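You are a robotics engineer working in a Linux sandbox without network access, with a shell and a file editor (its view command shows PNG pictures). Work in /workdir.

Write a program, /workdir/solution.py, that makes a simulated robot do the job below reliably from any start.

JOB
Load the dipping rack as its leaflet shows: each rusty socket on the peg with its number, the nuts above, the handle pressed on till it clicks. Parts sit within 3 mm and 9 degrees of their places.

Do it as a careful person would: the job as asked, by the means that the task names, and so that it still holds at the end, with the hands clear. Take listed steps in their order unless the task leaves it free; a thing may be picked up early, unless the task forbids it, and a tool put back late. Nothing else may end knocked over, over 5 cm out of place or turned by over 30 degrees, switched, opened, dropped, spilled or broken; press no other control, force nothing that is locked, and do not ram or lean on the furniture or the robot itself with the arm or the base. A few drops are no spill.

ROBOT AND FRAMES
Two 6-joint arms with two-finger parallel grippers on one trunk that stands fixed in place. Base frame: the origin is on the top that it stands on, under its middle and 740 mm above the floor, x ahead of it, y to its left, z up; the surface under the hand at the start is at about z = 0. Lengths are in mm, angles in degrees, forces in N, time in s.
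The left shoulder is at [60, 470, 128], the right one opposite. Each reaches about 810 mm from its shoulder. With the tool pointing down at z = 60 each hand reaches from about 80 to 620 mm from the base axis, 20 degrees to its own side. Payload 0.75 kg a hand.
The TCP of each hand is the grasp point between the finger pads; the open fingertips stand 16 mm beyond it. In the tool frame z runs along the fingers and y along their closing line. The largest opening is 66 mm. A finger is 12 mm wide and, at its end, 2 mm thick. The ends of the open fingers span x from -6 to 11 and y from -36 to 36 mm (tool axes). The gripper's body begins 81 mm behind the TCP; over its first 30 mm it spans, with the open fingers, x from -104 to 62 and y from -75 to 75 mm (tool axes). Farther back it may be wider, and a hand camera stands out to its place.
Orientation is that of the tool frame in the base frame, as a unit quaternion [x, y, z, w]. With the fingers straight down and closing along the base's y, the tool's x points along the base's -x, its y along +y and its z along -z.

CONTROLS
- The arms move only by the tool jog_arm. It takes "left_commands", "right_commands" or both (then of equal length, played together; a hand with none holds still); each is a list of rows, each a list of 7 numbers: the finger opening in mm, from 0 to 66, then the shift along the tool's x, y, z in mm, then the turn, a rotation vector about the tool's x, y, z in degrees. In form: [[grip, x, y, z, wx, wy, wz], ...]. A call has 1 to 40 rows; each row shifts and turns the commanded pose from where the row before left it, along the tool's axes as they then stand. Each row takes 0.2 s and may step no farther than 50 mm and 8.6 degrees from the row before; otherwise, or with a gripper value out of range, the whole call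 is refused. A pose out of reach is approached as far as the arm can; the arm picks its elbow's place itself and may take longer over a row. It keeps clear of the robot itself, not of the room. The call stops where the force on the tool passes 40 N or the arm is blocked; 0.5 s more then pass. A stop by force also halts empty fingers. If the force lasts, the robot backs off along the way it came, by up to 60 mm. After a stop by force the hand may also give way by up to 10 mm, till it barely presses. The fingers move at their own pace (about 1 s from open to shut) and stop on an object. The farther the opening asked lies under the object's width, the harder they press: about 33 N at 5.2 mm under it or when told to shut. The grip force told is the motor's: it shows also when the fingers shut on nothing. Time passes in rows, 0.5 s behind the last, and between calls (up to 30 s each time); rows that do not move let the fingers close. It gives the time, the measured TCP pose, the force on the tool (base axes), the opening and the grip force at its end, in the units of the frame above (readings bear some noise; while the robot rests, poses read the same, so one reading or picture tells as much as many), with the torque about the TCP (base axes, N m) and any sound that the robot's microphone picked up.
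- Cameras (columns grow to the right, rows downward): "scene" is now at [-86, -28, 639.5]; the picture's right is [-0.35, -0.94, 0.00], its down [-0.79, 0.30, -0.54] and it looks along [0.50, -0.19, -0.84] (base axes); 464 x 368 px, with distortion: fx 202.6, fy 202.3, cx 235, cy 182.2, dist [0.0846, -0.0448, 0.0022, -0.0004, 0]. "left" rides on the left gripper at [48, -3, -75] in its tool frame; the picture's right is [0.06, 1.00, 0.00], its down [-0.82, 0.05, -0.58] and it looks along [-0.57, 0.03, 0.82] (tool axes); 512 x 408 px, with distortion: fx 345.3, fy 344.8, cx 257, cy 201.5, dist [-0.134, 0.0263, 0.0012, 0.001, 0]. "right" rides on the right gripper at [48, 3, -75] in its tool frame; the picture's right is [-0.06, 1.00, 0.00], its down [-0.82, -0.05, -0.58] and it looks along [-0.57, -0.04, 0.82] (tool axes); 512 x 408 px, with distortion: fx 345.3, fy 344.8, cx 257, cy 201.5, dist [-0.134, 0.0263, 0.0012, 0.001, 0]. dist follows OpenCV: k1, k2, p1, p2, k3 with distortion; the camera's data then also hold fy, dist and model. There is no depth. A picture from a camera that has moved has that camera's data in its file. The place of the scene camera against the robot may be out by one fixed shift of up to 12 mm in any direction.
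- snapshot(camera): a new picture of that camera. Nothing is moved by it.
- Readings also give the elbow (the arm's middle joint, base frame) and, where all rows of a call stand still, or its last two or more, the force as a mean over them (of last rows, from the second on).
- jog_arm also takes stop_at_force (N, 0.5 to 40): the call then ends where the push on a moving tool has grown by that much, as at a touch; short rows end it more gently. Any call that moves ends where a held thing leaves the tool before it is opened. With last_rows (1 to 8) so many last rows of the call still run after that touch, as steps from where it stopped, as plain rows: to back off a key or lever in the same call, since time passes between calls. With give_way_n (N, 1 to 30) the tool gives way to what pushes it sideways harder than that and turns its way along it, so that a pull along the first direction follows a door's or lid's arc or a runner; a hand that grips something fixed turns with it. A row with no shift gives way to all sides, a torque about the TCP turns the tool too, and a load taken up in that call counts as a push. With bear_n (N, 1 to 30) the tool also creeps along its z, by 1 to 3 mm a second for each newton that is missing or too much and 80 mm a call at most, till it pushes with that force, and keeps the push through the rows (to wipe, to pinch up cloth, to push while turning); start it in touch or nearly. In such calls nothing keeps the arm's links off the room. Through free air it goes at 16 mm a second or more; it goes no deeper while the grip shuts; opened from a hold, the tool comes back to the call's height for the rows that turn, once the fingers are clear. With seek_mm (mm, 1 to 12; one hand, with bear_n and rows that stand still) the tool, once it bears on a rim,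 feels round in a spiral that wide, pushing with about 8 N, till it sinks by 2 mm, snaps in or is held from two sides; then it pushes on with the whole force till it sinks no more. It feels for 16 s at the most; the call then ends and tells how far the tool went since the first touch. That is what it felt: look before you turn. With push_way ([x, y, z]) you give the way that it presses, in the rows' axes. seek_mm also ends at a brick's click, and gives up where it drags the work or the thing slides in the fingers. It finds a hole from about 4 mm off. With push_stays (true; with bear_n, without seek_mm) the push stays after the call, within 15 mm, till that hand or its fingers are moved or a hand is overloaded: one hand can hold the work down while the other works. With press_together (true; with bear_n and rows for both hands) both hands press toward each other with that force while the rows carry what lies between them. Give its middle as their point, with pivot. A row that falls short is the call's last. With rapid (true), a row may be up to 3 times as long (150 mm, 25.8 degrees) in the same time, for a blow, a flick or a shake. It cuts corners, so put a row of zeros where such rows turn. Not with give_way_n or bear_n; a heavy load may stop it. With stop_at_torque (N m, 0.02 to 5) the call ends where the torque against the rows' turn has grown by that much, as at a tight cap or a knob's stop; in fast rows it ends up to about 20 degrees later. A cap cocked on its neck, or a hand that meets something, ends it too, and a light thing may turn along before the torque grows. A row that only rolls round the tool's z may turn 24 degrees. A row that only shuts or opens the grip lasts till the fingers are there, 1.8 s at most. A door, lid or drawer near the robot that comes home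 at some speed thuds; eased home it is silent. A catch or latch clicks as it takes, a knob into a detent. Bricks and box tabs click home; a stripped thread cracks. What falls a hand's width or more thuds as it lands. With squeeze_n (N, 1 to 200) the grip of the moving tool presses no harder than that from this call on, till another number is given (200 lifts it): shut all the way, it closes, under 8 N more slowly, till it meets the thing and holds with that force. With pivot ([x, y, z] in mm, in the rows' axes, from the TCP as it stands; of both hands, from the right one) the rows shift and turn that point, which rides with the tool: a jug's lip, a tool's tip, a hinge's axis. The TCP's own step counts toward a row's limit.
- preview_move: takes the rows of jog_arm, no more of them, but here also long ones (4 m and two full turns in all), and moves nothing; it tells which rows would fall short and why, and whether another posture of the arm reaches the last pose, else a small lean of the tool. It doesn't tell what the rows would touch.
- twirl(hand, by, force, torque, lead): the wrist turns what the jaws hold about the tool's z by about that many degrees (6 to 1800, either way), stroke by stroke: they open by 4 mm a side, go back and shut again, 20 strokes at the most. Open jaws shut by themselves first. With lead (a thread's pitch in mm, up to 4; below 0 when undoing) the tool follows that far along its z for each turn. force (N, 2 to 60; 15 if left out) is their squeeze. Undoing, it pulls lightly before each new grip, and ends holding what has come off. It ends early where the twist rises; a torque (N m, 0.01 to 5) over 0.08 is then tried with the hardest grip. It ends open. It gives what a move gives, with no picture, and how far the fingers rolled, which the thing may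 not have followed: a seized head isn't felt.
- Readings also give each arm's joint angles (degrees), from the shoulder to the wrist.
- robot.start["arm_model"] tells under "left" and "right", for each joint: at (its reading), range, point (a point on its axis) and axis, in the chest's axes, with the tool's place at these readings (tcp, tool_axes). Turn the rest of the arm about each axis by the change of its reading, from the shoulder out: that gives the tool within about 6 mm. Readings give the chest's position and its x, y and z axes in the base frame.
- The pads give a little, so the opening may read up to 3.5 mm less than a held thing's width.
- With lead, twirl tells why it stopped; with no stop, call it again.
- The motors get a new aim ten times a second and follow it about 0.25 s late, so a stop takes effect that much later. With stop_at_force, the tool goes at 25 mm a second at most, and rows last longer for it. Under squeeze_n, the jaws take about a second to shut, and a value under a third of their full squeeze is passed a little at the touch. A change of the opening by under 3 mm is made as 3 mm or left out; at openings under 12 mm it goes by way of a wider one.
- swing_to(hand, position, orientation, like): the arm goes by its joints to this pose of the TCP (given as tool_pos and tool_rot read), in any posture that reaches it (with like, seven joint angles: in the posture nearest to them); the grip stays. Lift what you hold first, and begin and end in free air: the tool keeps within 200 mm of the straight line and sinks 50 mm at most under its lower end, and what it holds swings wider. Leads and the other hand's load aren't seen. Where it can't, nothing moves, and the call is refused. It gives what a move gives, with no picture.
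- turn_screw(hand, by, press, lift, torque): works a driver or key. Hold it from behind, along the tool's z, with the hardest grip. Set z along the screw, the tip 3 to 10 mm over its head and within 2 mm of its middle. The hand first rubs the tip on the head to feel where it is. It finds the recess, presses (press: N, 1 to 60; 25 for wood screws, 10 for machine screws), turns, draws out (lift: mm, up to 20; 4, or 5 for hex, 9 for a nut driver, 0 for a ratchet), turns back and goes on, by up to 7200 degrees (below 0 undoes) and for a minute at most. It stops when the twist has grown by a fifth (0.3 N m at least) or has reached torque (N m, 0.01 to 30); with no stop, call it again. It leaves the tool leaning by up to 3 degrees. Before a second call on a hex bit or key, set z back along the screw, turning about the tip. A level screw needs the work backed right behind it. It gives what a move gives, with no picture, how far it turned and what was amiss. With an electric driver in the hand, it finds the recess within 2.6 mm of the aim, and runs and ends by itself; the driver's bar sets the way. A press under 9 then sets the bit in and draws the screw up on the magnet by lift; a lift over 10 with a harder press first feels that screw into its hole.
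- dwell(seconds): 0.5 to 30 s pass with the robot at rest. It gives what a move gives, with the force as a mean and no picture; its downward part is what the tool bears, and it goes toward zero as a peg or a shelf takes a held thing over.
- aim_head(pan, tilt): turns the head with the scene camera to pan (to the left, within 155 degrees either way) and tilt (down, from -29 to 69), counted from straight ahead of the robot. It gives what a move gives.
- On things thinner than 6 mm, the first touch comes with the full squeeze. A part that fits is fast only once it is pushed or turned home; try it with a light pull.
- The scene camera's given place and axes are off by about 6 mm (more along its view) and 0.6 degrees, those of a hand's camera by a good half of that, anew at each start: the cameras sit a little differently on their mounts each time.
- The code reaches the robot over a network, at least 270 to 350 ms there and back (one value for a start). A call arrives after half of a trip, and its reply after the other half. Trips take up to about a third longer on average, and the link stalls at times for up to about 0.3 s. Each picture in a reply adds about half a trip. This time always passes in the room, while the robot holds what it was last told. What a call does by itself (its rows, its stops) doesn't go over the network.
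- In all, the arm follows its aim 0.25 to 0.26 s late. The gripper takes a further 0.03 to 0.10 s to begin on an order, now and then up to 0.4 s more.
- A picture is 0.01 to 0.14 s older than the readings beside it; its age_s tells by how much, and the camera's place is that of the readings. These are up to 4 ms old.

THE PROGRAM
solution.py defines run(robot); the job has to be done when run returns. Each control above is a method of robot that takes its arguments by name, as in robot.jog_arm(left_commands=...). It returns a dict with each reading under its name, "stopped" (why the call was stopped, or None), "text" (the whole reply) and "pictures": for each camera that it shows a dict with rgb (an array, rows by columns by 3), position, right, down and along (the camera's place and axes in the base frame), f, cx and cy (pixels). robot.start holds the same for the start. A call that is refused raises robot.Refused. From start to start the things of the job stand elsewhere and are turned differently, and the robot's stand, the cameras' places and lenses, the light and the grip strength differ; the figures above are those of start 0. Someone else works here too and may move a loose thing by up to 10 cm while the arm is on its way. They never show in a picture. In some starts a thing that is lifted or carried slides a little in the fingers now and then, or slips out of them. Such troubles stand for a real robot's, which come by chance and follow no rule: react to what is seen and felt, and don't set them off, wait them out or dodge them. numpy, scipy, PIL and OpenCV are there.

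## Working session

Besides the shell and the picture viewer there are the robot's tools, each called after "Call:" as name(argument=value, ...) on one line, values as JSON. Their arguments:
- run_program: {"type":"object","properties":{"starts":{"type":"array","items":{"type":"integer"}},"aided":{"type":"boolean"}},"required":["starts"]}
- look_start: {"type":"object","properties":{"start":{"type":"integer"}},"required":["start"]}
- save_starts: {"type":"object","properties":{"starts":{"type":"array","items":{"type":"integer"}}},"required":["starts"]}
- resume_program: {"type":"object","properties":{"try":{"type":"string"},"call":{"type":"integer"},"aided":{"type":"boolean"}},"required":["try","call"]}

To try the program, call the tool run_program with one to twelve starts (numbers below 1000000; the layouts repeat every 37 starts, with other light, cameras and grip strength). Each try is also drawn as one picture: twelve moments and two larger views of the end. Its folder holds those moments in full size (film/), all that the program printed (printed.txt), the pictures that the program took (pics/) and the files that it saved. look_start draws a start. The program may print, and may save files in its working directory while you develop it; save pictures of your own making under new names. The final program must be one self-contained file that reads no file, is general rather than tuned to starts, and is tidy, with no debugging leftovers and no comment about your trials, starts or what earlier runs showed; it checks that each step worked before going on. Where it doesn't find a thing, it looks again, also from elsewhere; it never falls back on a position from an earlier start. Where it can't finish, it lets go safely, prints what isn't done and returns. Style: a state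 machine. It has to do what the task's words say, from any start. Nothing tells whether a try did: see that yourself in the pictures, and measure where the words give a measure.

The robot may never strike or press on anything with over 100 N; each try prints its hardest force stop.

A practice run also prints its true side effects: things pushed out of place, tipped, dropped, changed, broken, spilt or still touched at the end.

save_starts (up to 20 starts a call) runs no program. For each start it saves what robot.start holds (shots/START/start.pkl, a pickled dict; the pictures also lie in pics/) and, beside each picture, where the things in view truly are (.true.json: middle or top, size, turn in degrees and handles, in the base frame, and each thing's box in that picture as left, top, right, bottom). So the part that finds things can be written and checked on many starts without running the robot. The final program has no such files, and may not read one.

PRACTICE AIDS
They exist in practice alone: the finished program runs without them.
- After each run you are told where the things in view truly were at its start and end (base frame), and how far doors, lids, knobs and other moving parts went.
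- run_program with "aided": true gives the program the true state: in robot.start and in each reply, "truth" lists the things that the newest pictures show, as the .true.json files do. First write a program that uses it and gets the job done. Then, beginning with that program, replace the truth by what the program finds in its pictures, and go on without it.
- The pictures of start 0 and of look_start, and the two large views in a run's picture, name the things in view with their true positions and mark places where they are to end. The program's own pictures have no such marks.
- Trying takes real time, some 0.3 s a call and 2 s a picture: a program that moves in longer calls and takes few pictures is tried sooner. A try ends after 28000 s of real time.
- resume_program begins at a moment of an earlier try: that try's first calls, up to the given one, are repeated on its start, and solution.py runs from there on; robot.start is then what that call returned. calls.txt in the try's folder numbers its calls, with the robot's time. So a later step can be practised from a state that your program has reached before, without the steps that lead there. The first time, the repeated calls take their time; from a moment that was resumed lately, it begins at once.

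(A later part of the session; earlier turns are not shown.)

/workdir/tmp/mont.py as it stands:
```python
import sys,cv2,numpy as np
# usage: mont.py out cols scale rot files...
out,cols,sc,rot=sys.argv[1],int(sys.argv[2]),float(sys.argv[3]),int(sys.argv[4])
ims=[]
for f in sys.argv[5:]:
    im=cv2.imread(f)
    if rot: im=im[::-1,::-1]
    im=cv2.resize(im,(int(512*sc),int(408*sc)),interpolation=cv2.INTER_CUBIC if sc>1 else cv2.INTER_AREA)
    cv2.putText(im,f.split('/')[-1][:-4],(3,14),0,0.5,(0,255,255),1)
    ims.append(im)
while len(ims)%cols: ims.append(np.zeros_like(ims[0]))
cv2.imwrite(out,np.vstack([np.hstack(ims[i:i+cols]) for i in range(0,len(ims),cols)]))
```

View /workdir/tmp/chkA.png

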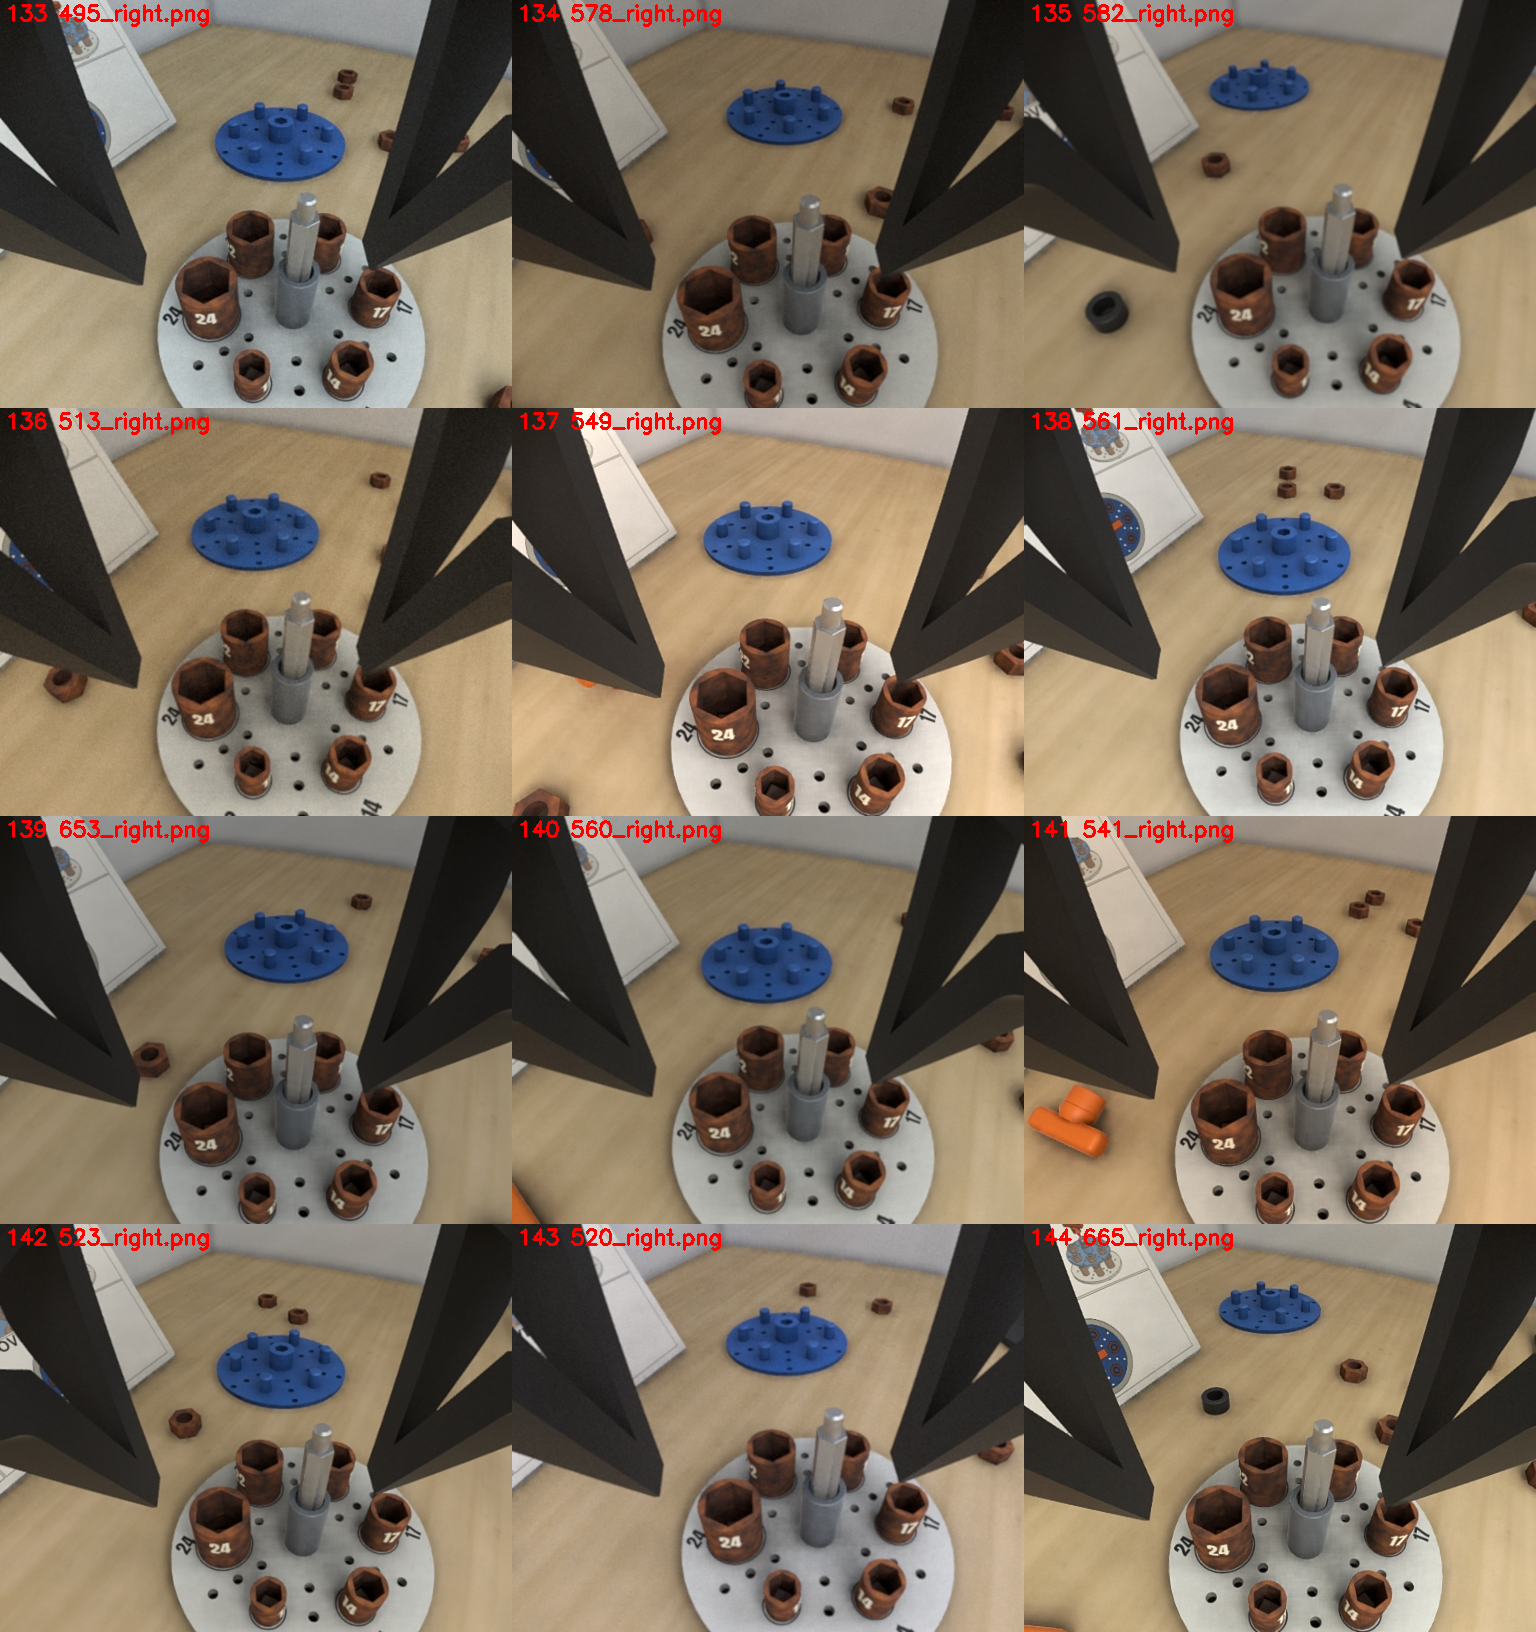

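View /workdir/tmp/chkB.png

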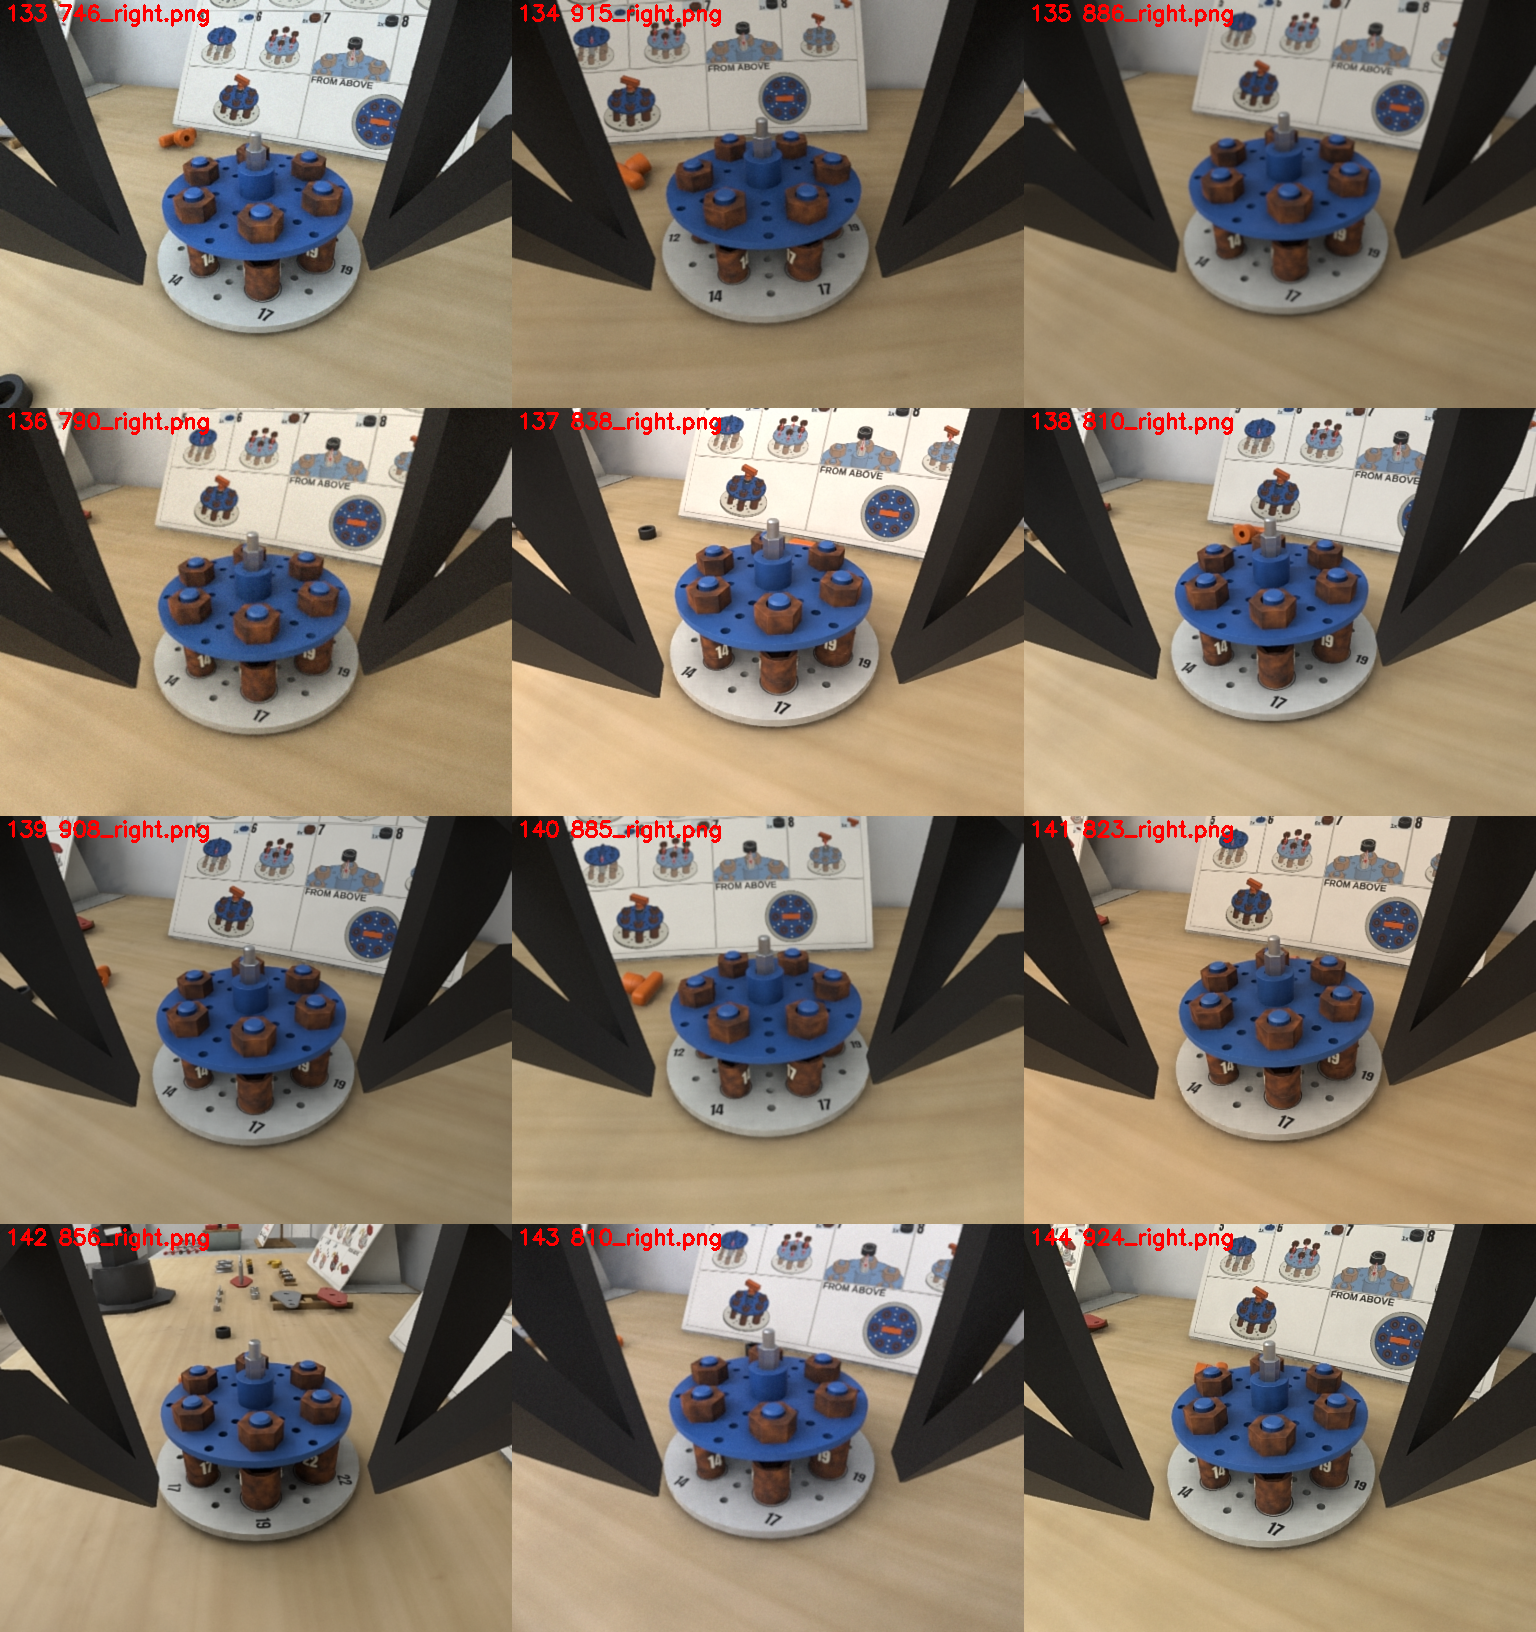

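```bash
cd /workdir; for s in 136 142 143 144; do echo == $s; grep -vE 's (jog_arm|snapshot|preview_move)$' runs/037_start$s/calls.txt | head -20 | cut -c1-200; ls runs/037_start$s/pics/*.png | sed 's#.*/##; s/.png//' | sort -n | tr '\n' ' ' | sed 's/_right/r/g; s/_left/l/g'; echo; done
python - <<'E'
import cv2,glob,numpy as np,json,os
L=[]
for s in range(133,145):
    fs=sorted(glob.glob(f'runs/037_start{s}/pics/*_right.png'),key=lambda f:int(os.path.basename(f).split('_')[0]))
    im=cv2.imread(fs[-1])[::-1,::-1].copy()[120:,80:440]
    cv2.putText(im,f"{s} {os.path.basename(fs[-1])}",(5,20),0,0.7,(0,0,255),2);L.append(im)
cv2.imwrite('tmp/chkC.png',np.vstack([np.hstack(L[i:i+4]) for i in range(0,12,4)]))
E
```

```text
== 136
000l 000r 000_scene 003r 006r 009r 011r 014r 016r 019r 021r 024r 028l 030l 033l 035l 038l 040l 044l 046l 049l 051l 055l 057l 061r 065r 069r 071r 074r 076r 080r 083r 085r 089r 092l 095l 105l 108l 123r 128r 140r 143r 174r 177l 179l 191l 195l 211r 223r 235r 238r 252r 256r 258r 267r 271r 285r 288r 290r 302r 306r 316r 334r 337l 341r 352r 356r 372r 376l 378l 387l 389l 401r 409r 420r 423r 439r 443l 445l 455l 457l 470r 477r 487r 491r 499r 513r 515r 518r 527r 530r 553r 555r 557r 560r 563r 565r 567r 579r 582r 595r 597r 599r 610r 613r 630r 633r 635r 645r 648r 663r 666r 669r 679r 682r 696r 699r 703r 713r 715r 725r 727r 738r 741r 756r 758r 760r 770r 773r 788r 790r 793l 795l 805l 807l 823r 831r 841r 844r 863r 865r 868r 879r 882r 893r 899r 909r 913r 925r 931r 941r 944r 955r 958r 971r 974r 986r 994r 1005r 1008r 1019r 1026r 1037r 1047r 1055r 1065r 1073r 1086r 1094r 1105r 1107r 1117r 1120r 1147r 
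== 142
000l 000r 000_scene 003r 006r 009r 011r 014r 016r 019r 021r 024r 028l 030l 033l 035l 038l 040l 044l 046l 048l 051l 055l 057l 061r 065r 069r 071r 074r 077r 081r 083r 086r 089r 093l 096l 106l 110l 131r 169r 180r 183r 217r 221l 223l 233l 236l 251r 264r 276r 279r 296r 298r 300r 311r 314r 329r 331r 348r 357r 361r 376r 379r 381r 391r 395r 405r 420r 422r 424r 434r 438r 451r 455l 457l 467l 469l 482r 494r 505r 508r 523r 526r 528r 541r 543r 545r 556r 559r 582r 584r 586r 596r 599r 613r 615r 617r 631r 635r 648r 659r 662r 679r 681r 683r 693r 697r 712r 714r 716r 726r 729r 745r 747r 749r 759r 762r 780r 783r 785r 795r 798r 813r 815r 831r 833r 852r 854r 856r 859l 861l 872l 876l 894r 933r 947r 950r 967r 970r 973l 985l 988l 1008r 1011r 1023r 1026r 1040r 1048r 1059r 1062r 1072r 1093r 
== 143
000l 000r 000_scene 003r 006r 009r 011r 014r 016r 019r 022r 024r 029l 031l 034l 036l 039l 041l 045l 048l 050l 053l 056l 059l 063r 067r 070r 073r 075r 079r 083r 085r 088r 091r 095l 099r 113r 117r 151r 155l 157l 168l 171l 186r 189r 198r 202r 215r 217r 219r 230r 233r 247r 251l 253l 264l 266l 281r 294r 305r 308r 324r 327r 371r 382r 385r 399r 401r 460r 470r 473r 486r 488r 490r 502r 505r 520r 522r 524r 534r 537r 566r 569r 571r 584r 588r 591r 601r 604r 621r 623r 625r 637r 640r 653r 656r 658r 668r 672r 687r 689r 698r 709r 713r 730r 732r 734r 744r 748r 761r 763r 765r 775r 779r 792r 794r 808r 810r 813r 816l 827l 829l 842r 845r 856r 859r 877r 880l 882l 895l 898l 915r 917r 928r 931r 941r 943r 953r 955r 964r 966r 977r 980r 999r 
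== 144
000l 000r 000_scene 003r 006r 008r 011r 013r 016r 019r 021r 024r 028l 030l 033l 035l 038l 040l 044l 046l 049l 051l 055l 057l 061r 065r 068r 071r 073r 076r 079r 082r 084r 087r 091l 095r 107l 111l 113l 117l 119l 123r 137r 140r 152r 155r 169r 183r 186r 215r 217r 220r 228r 232r 245r 248r 283r 295r 298r 314r 317l 319l 330l 333l 347r 390r 403r 406r 416r 434r 436r 439l 452l 455l 471r 514r 525r 528r 540r 543r 601r 613r 616r 631r 633r 635r 646r 649r 665r 667r 669r 680r 683r 705r 707r 709r 720r 723r 736r 738r 741r 751r 754r 770r 773r 775r 785r 788r 801r 803r 805r 816r 819r 833r 835r 837r 848r 851r 868r 871r 879r 891r 894r 906r 908r 922r 924r 927r 929r 940r 943r 964r 967l 971r 982r 984r 995r 997r 1008r 1011r 1021r 1029r 1037r 1046r 1067r 
```

View /workdir/tmp/chkC.png

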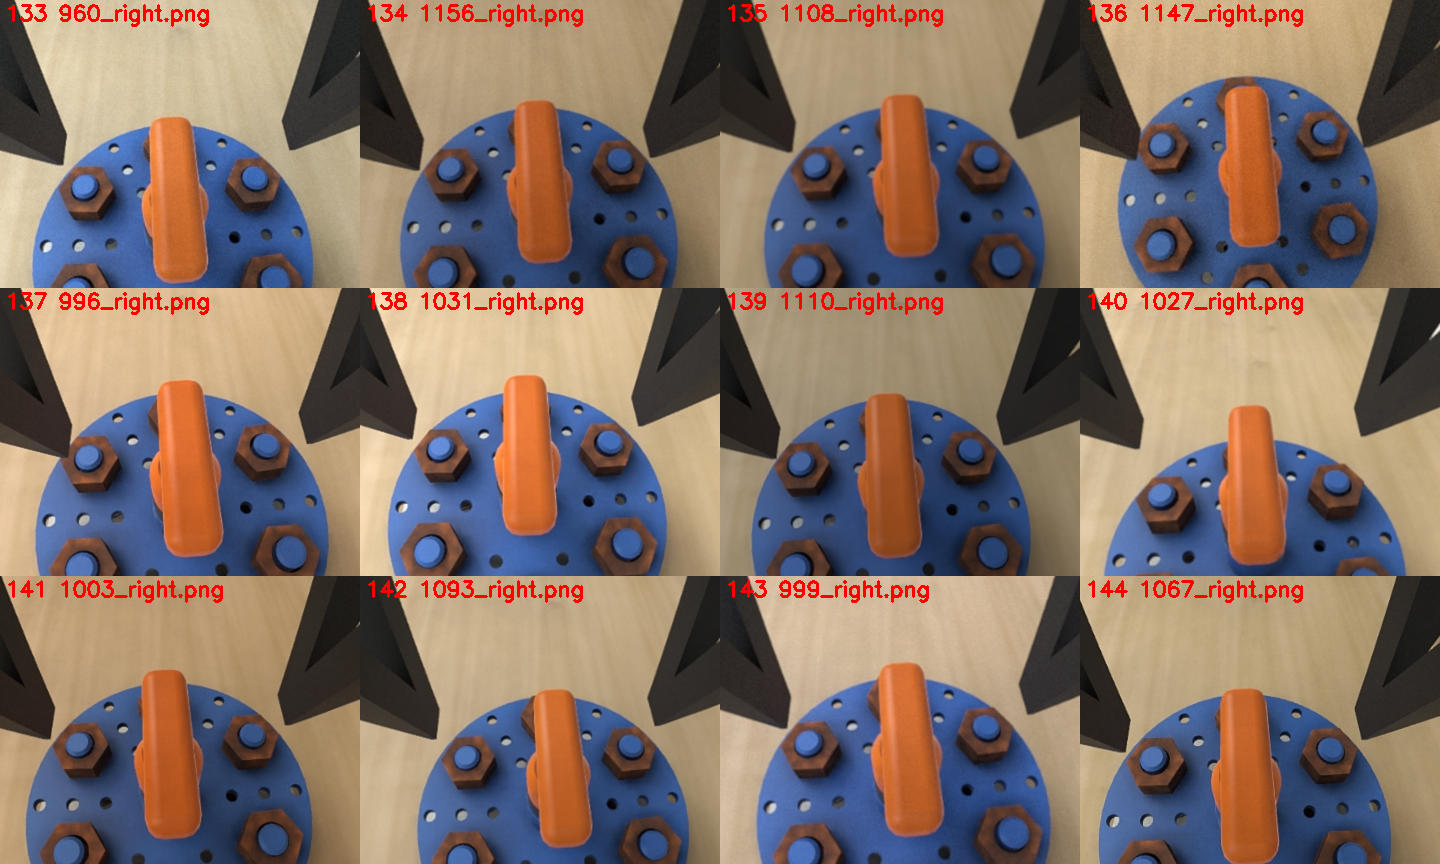

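```bash
cd /workdir; p(){ s=$1; shift; for n in "$@"; do ls runs/037_start$s/pics/${n}_*.png; done; }
python tmp/mont.py tmp/s1.png 5 0.6 1 $(p 142 967 1023 1026 1040 1072) $(p 144 964 1008 1011 1021 1046) $(p 144 091 107 111 113 117) $(p 144 119 123 137 140 152) $(p 143 658 668 672 687 689 698 709 713 730 732)
python tmp/mont.py tmp/s2.png 5 0.6 1 $(p 142 526 528 541 543 545 556 559 582 615 617 631 635 648 659 662) $(p 136 553 555 557 560 563 565 567 579 597 599 610 613 699 703 713)
for s in 136 142 143 144; do echo == $s; awk '{print $4}' runs/037_start$s/calls.txt | sort | uniq -c; done; head -3 runs/037_start142/calls.txt
```

```text
== 136
    857 jog_arm
     71 preview_move
    171 snapshot
== 142
    740 jog_arm
    159 preview_move
    149 snapshot
== 143
    657 jog_arm
    140 preview_move
    141 snapshot
== 144
    658 jog_arm
    208 preview_move
    142 snapshot
1 2.5 s jog_arm
2 4.8 s jog_arm
3 5.1 s snapshot
```

View /workdir/tmp/s1.png

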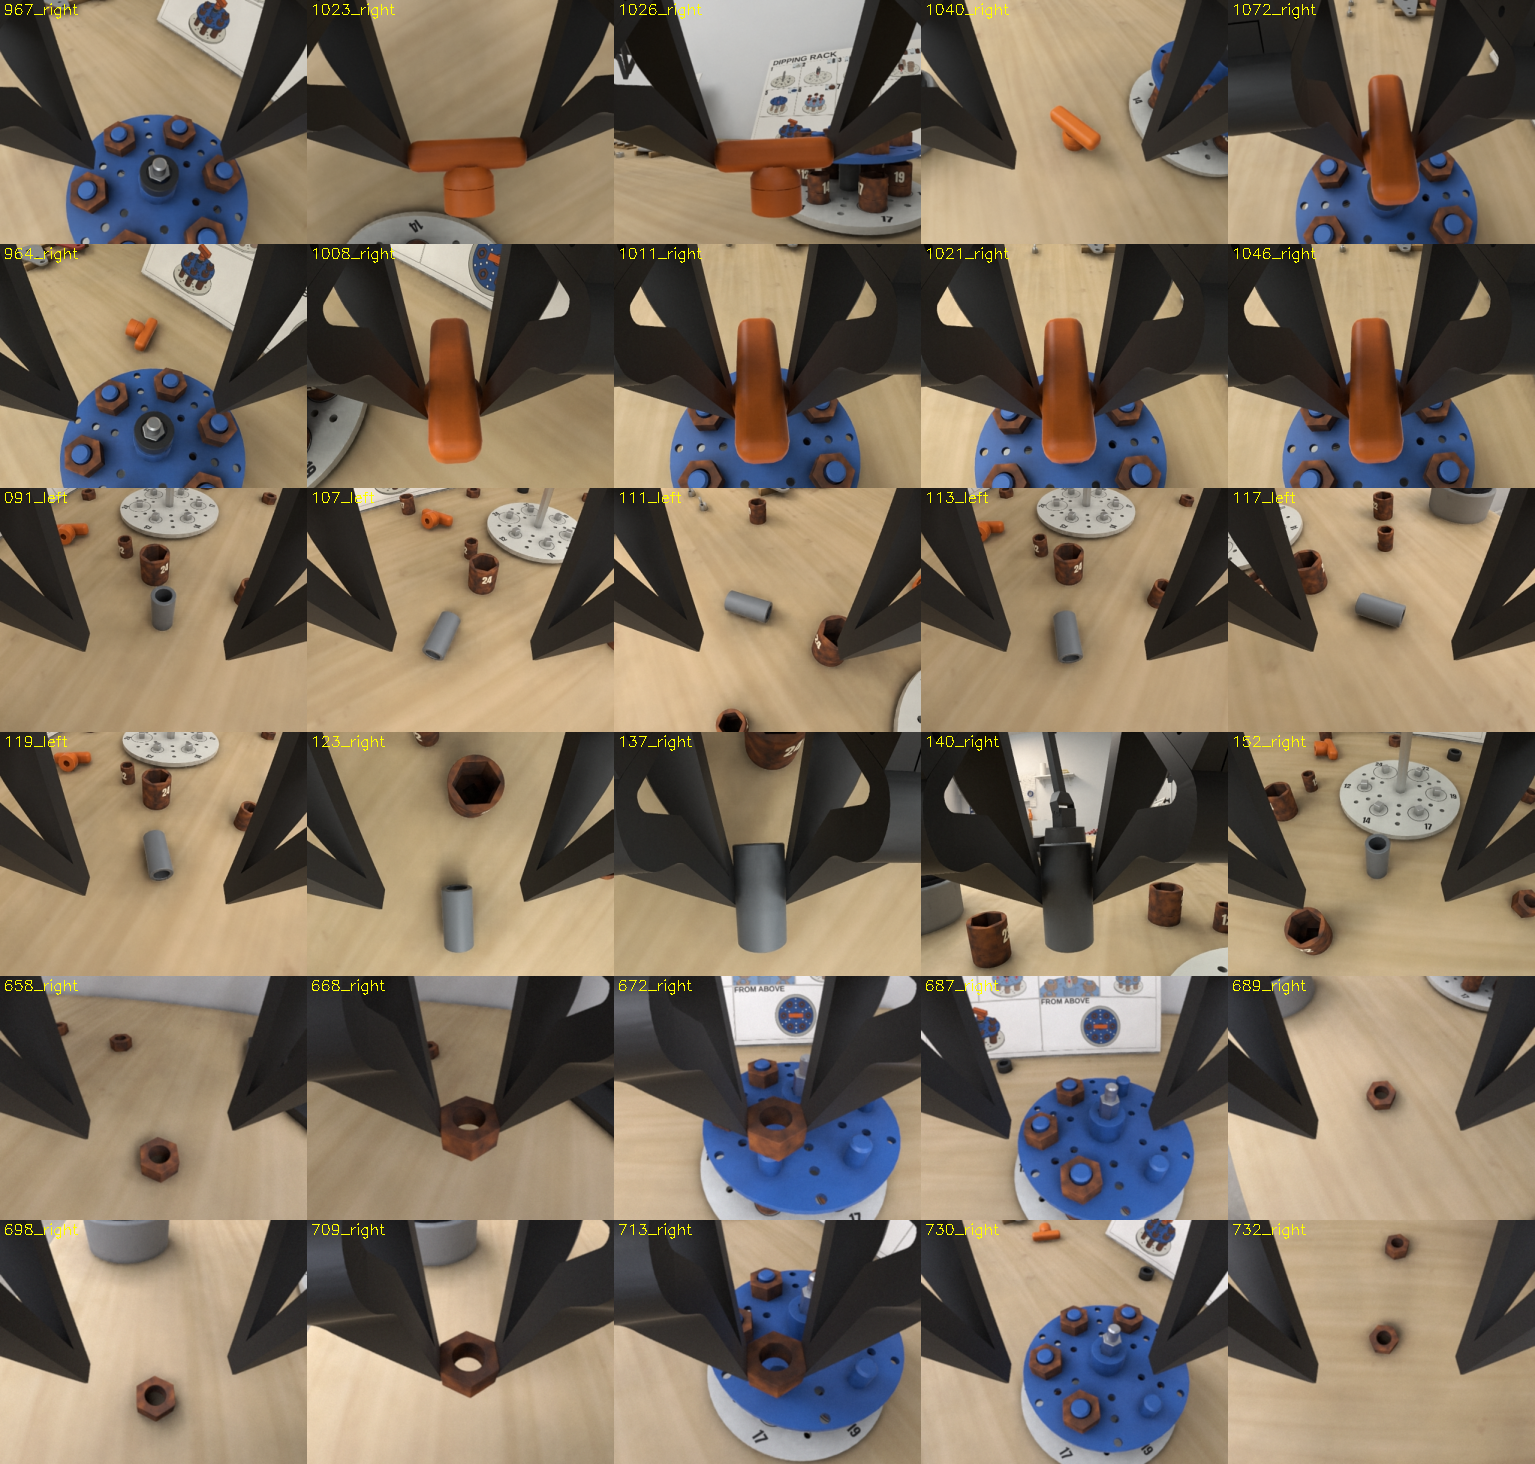

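View /workdir/tmp/s2.png

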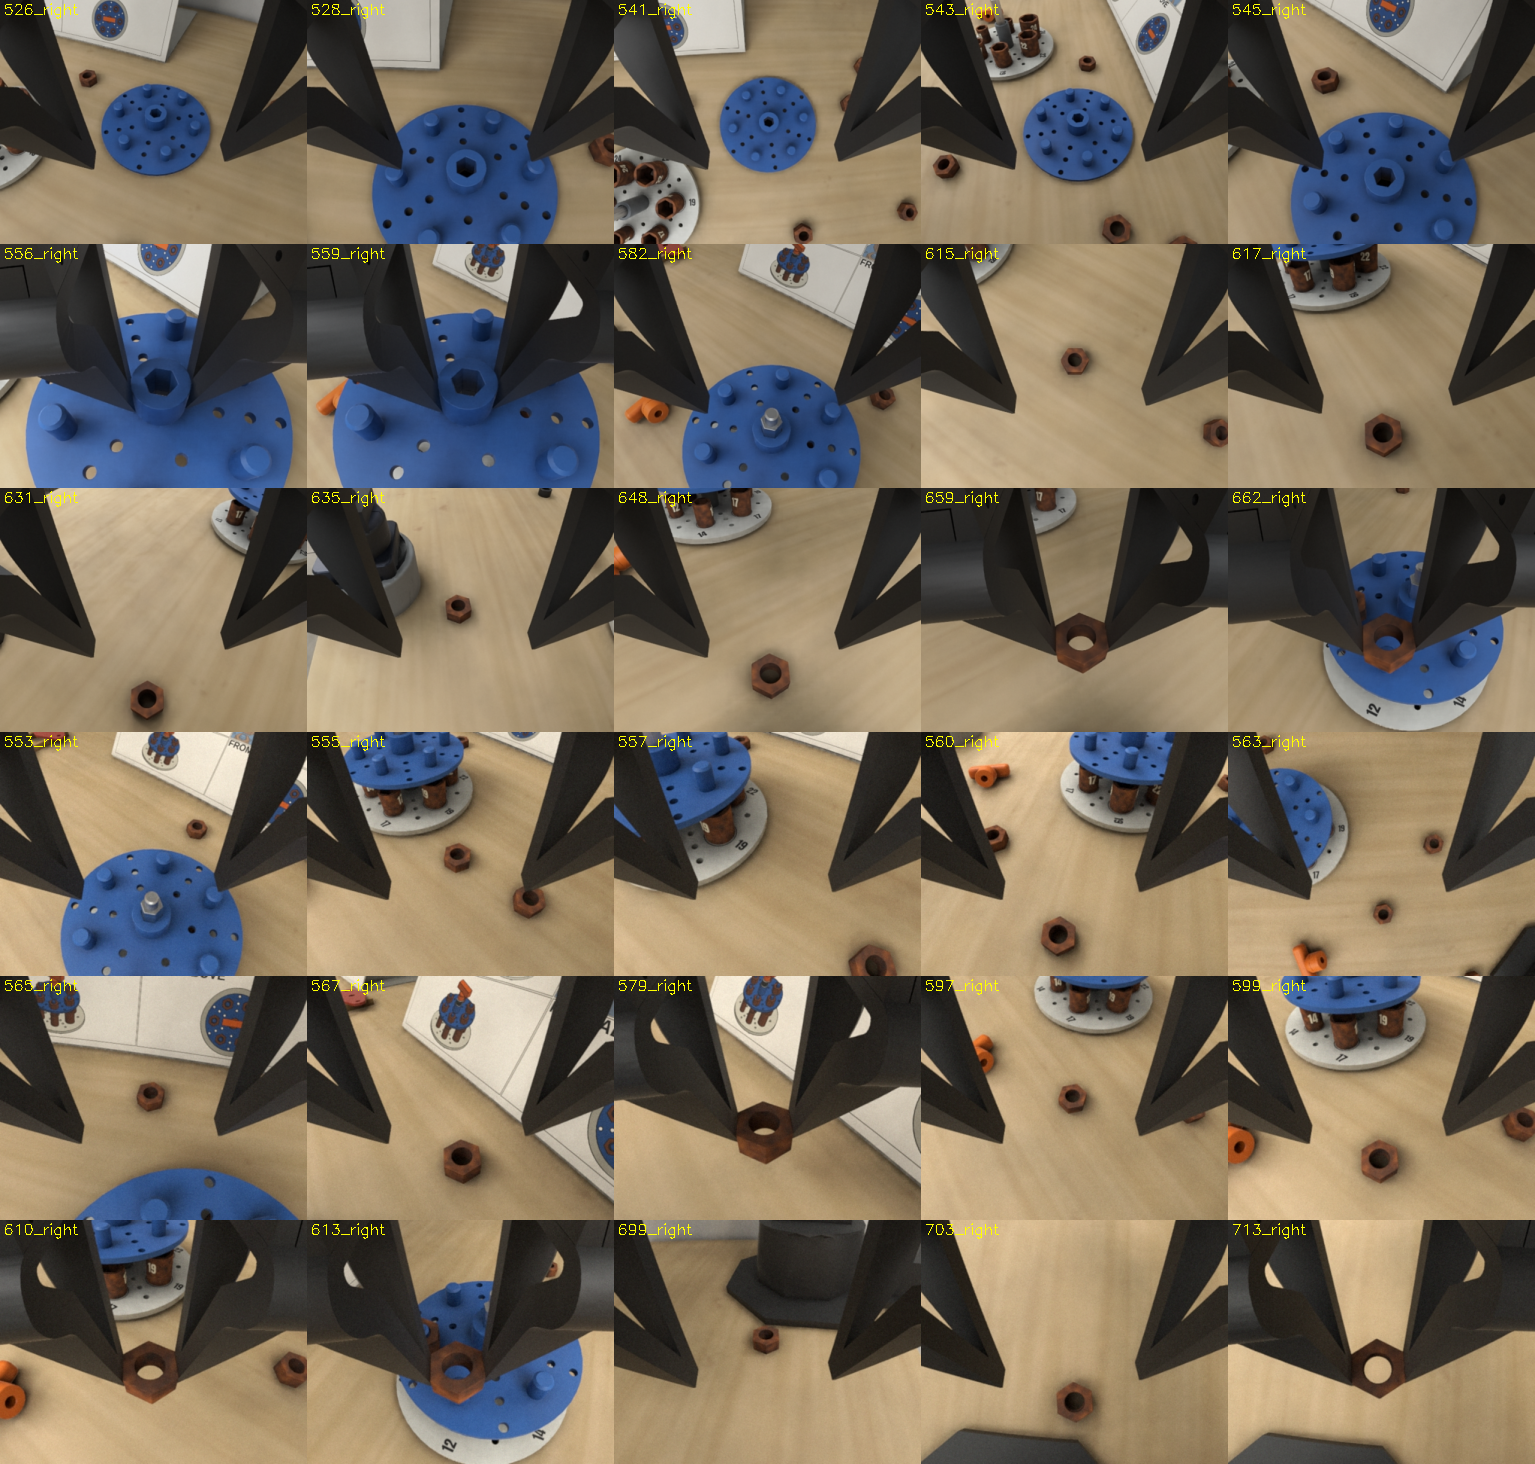

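```bash
cd /workdir; p(){ s=$1; shift; for n in "$@"; do ls runs/037_start$s/pics/${n}_*.png; done; }
python tmp/mont.py tmp/s3.png 5 0.55 1 $(p 144 095) $(p 143 569 571 584 588) $(p 136 958 971 974 994 1005 1008 1019 1037 1065 1086 1094 1105 1107 1117 1120); cmp solution.py tmp/sol.py && echo same
```

```text
same
```

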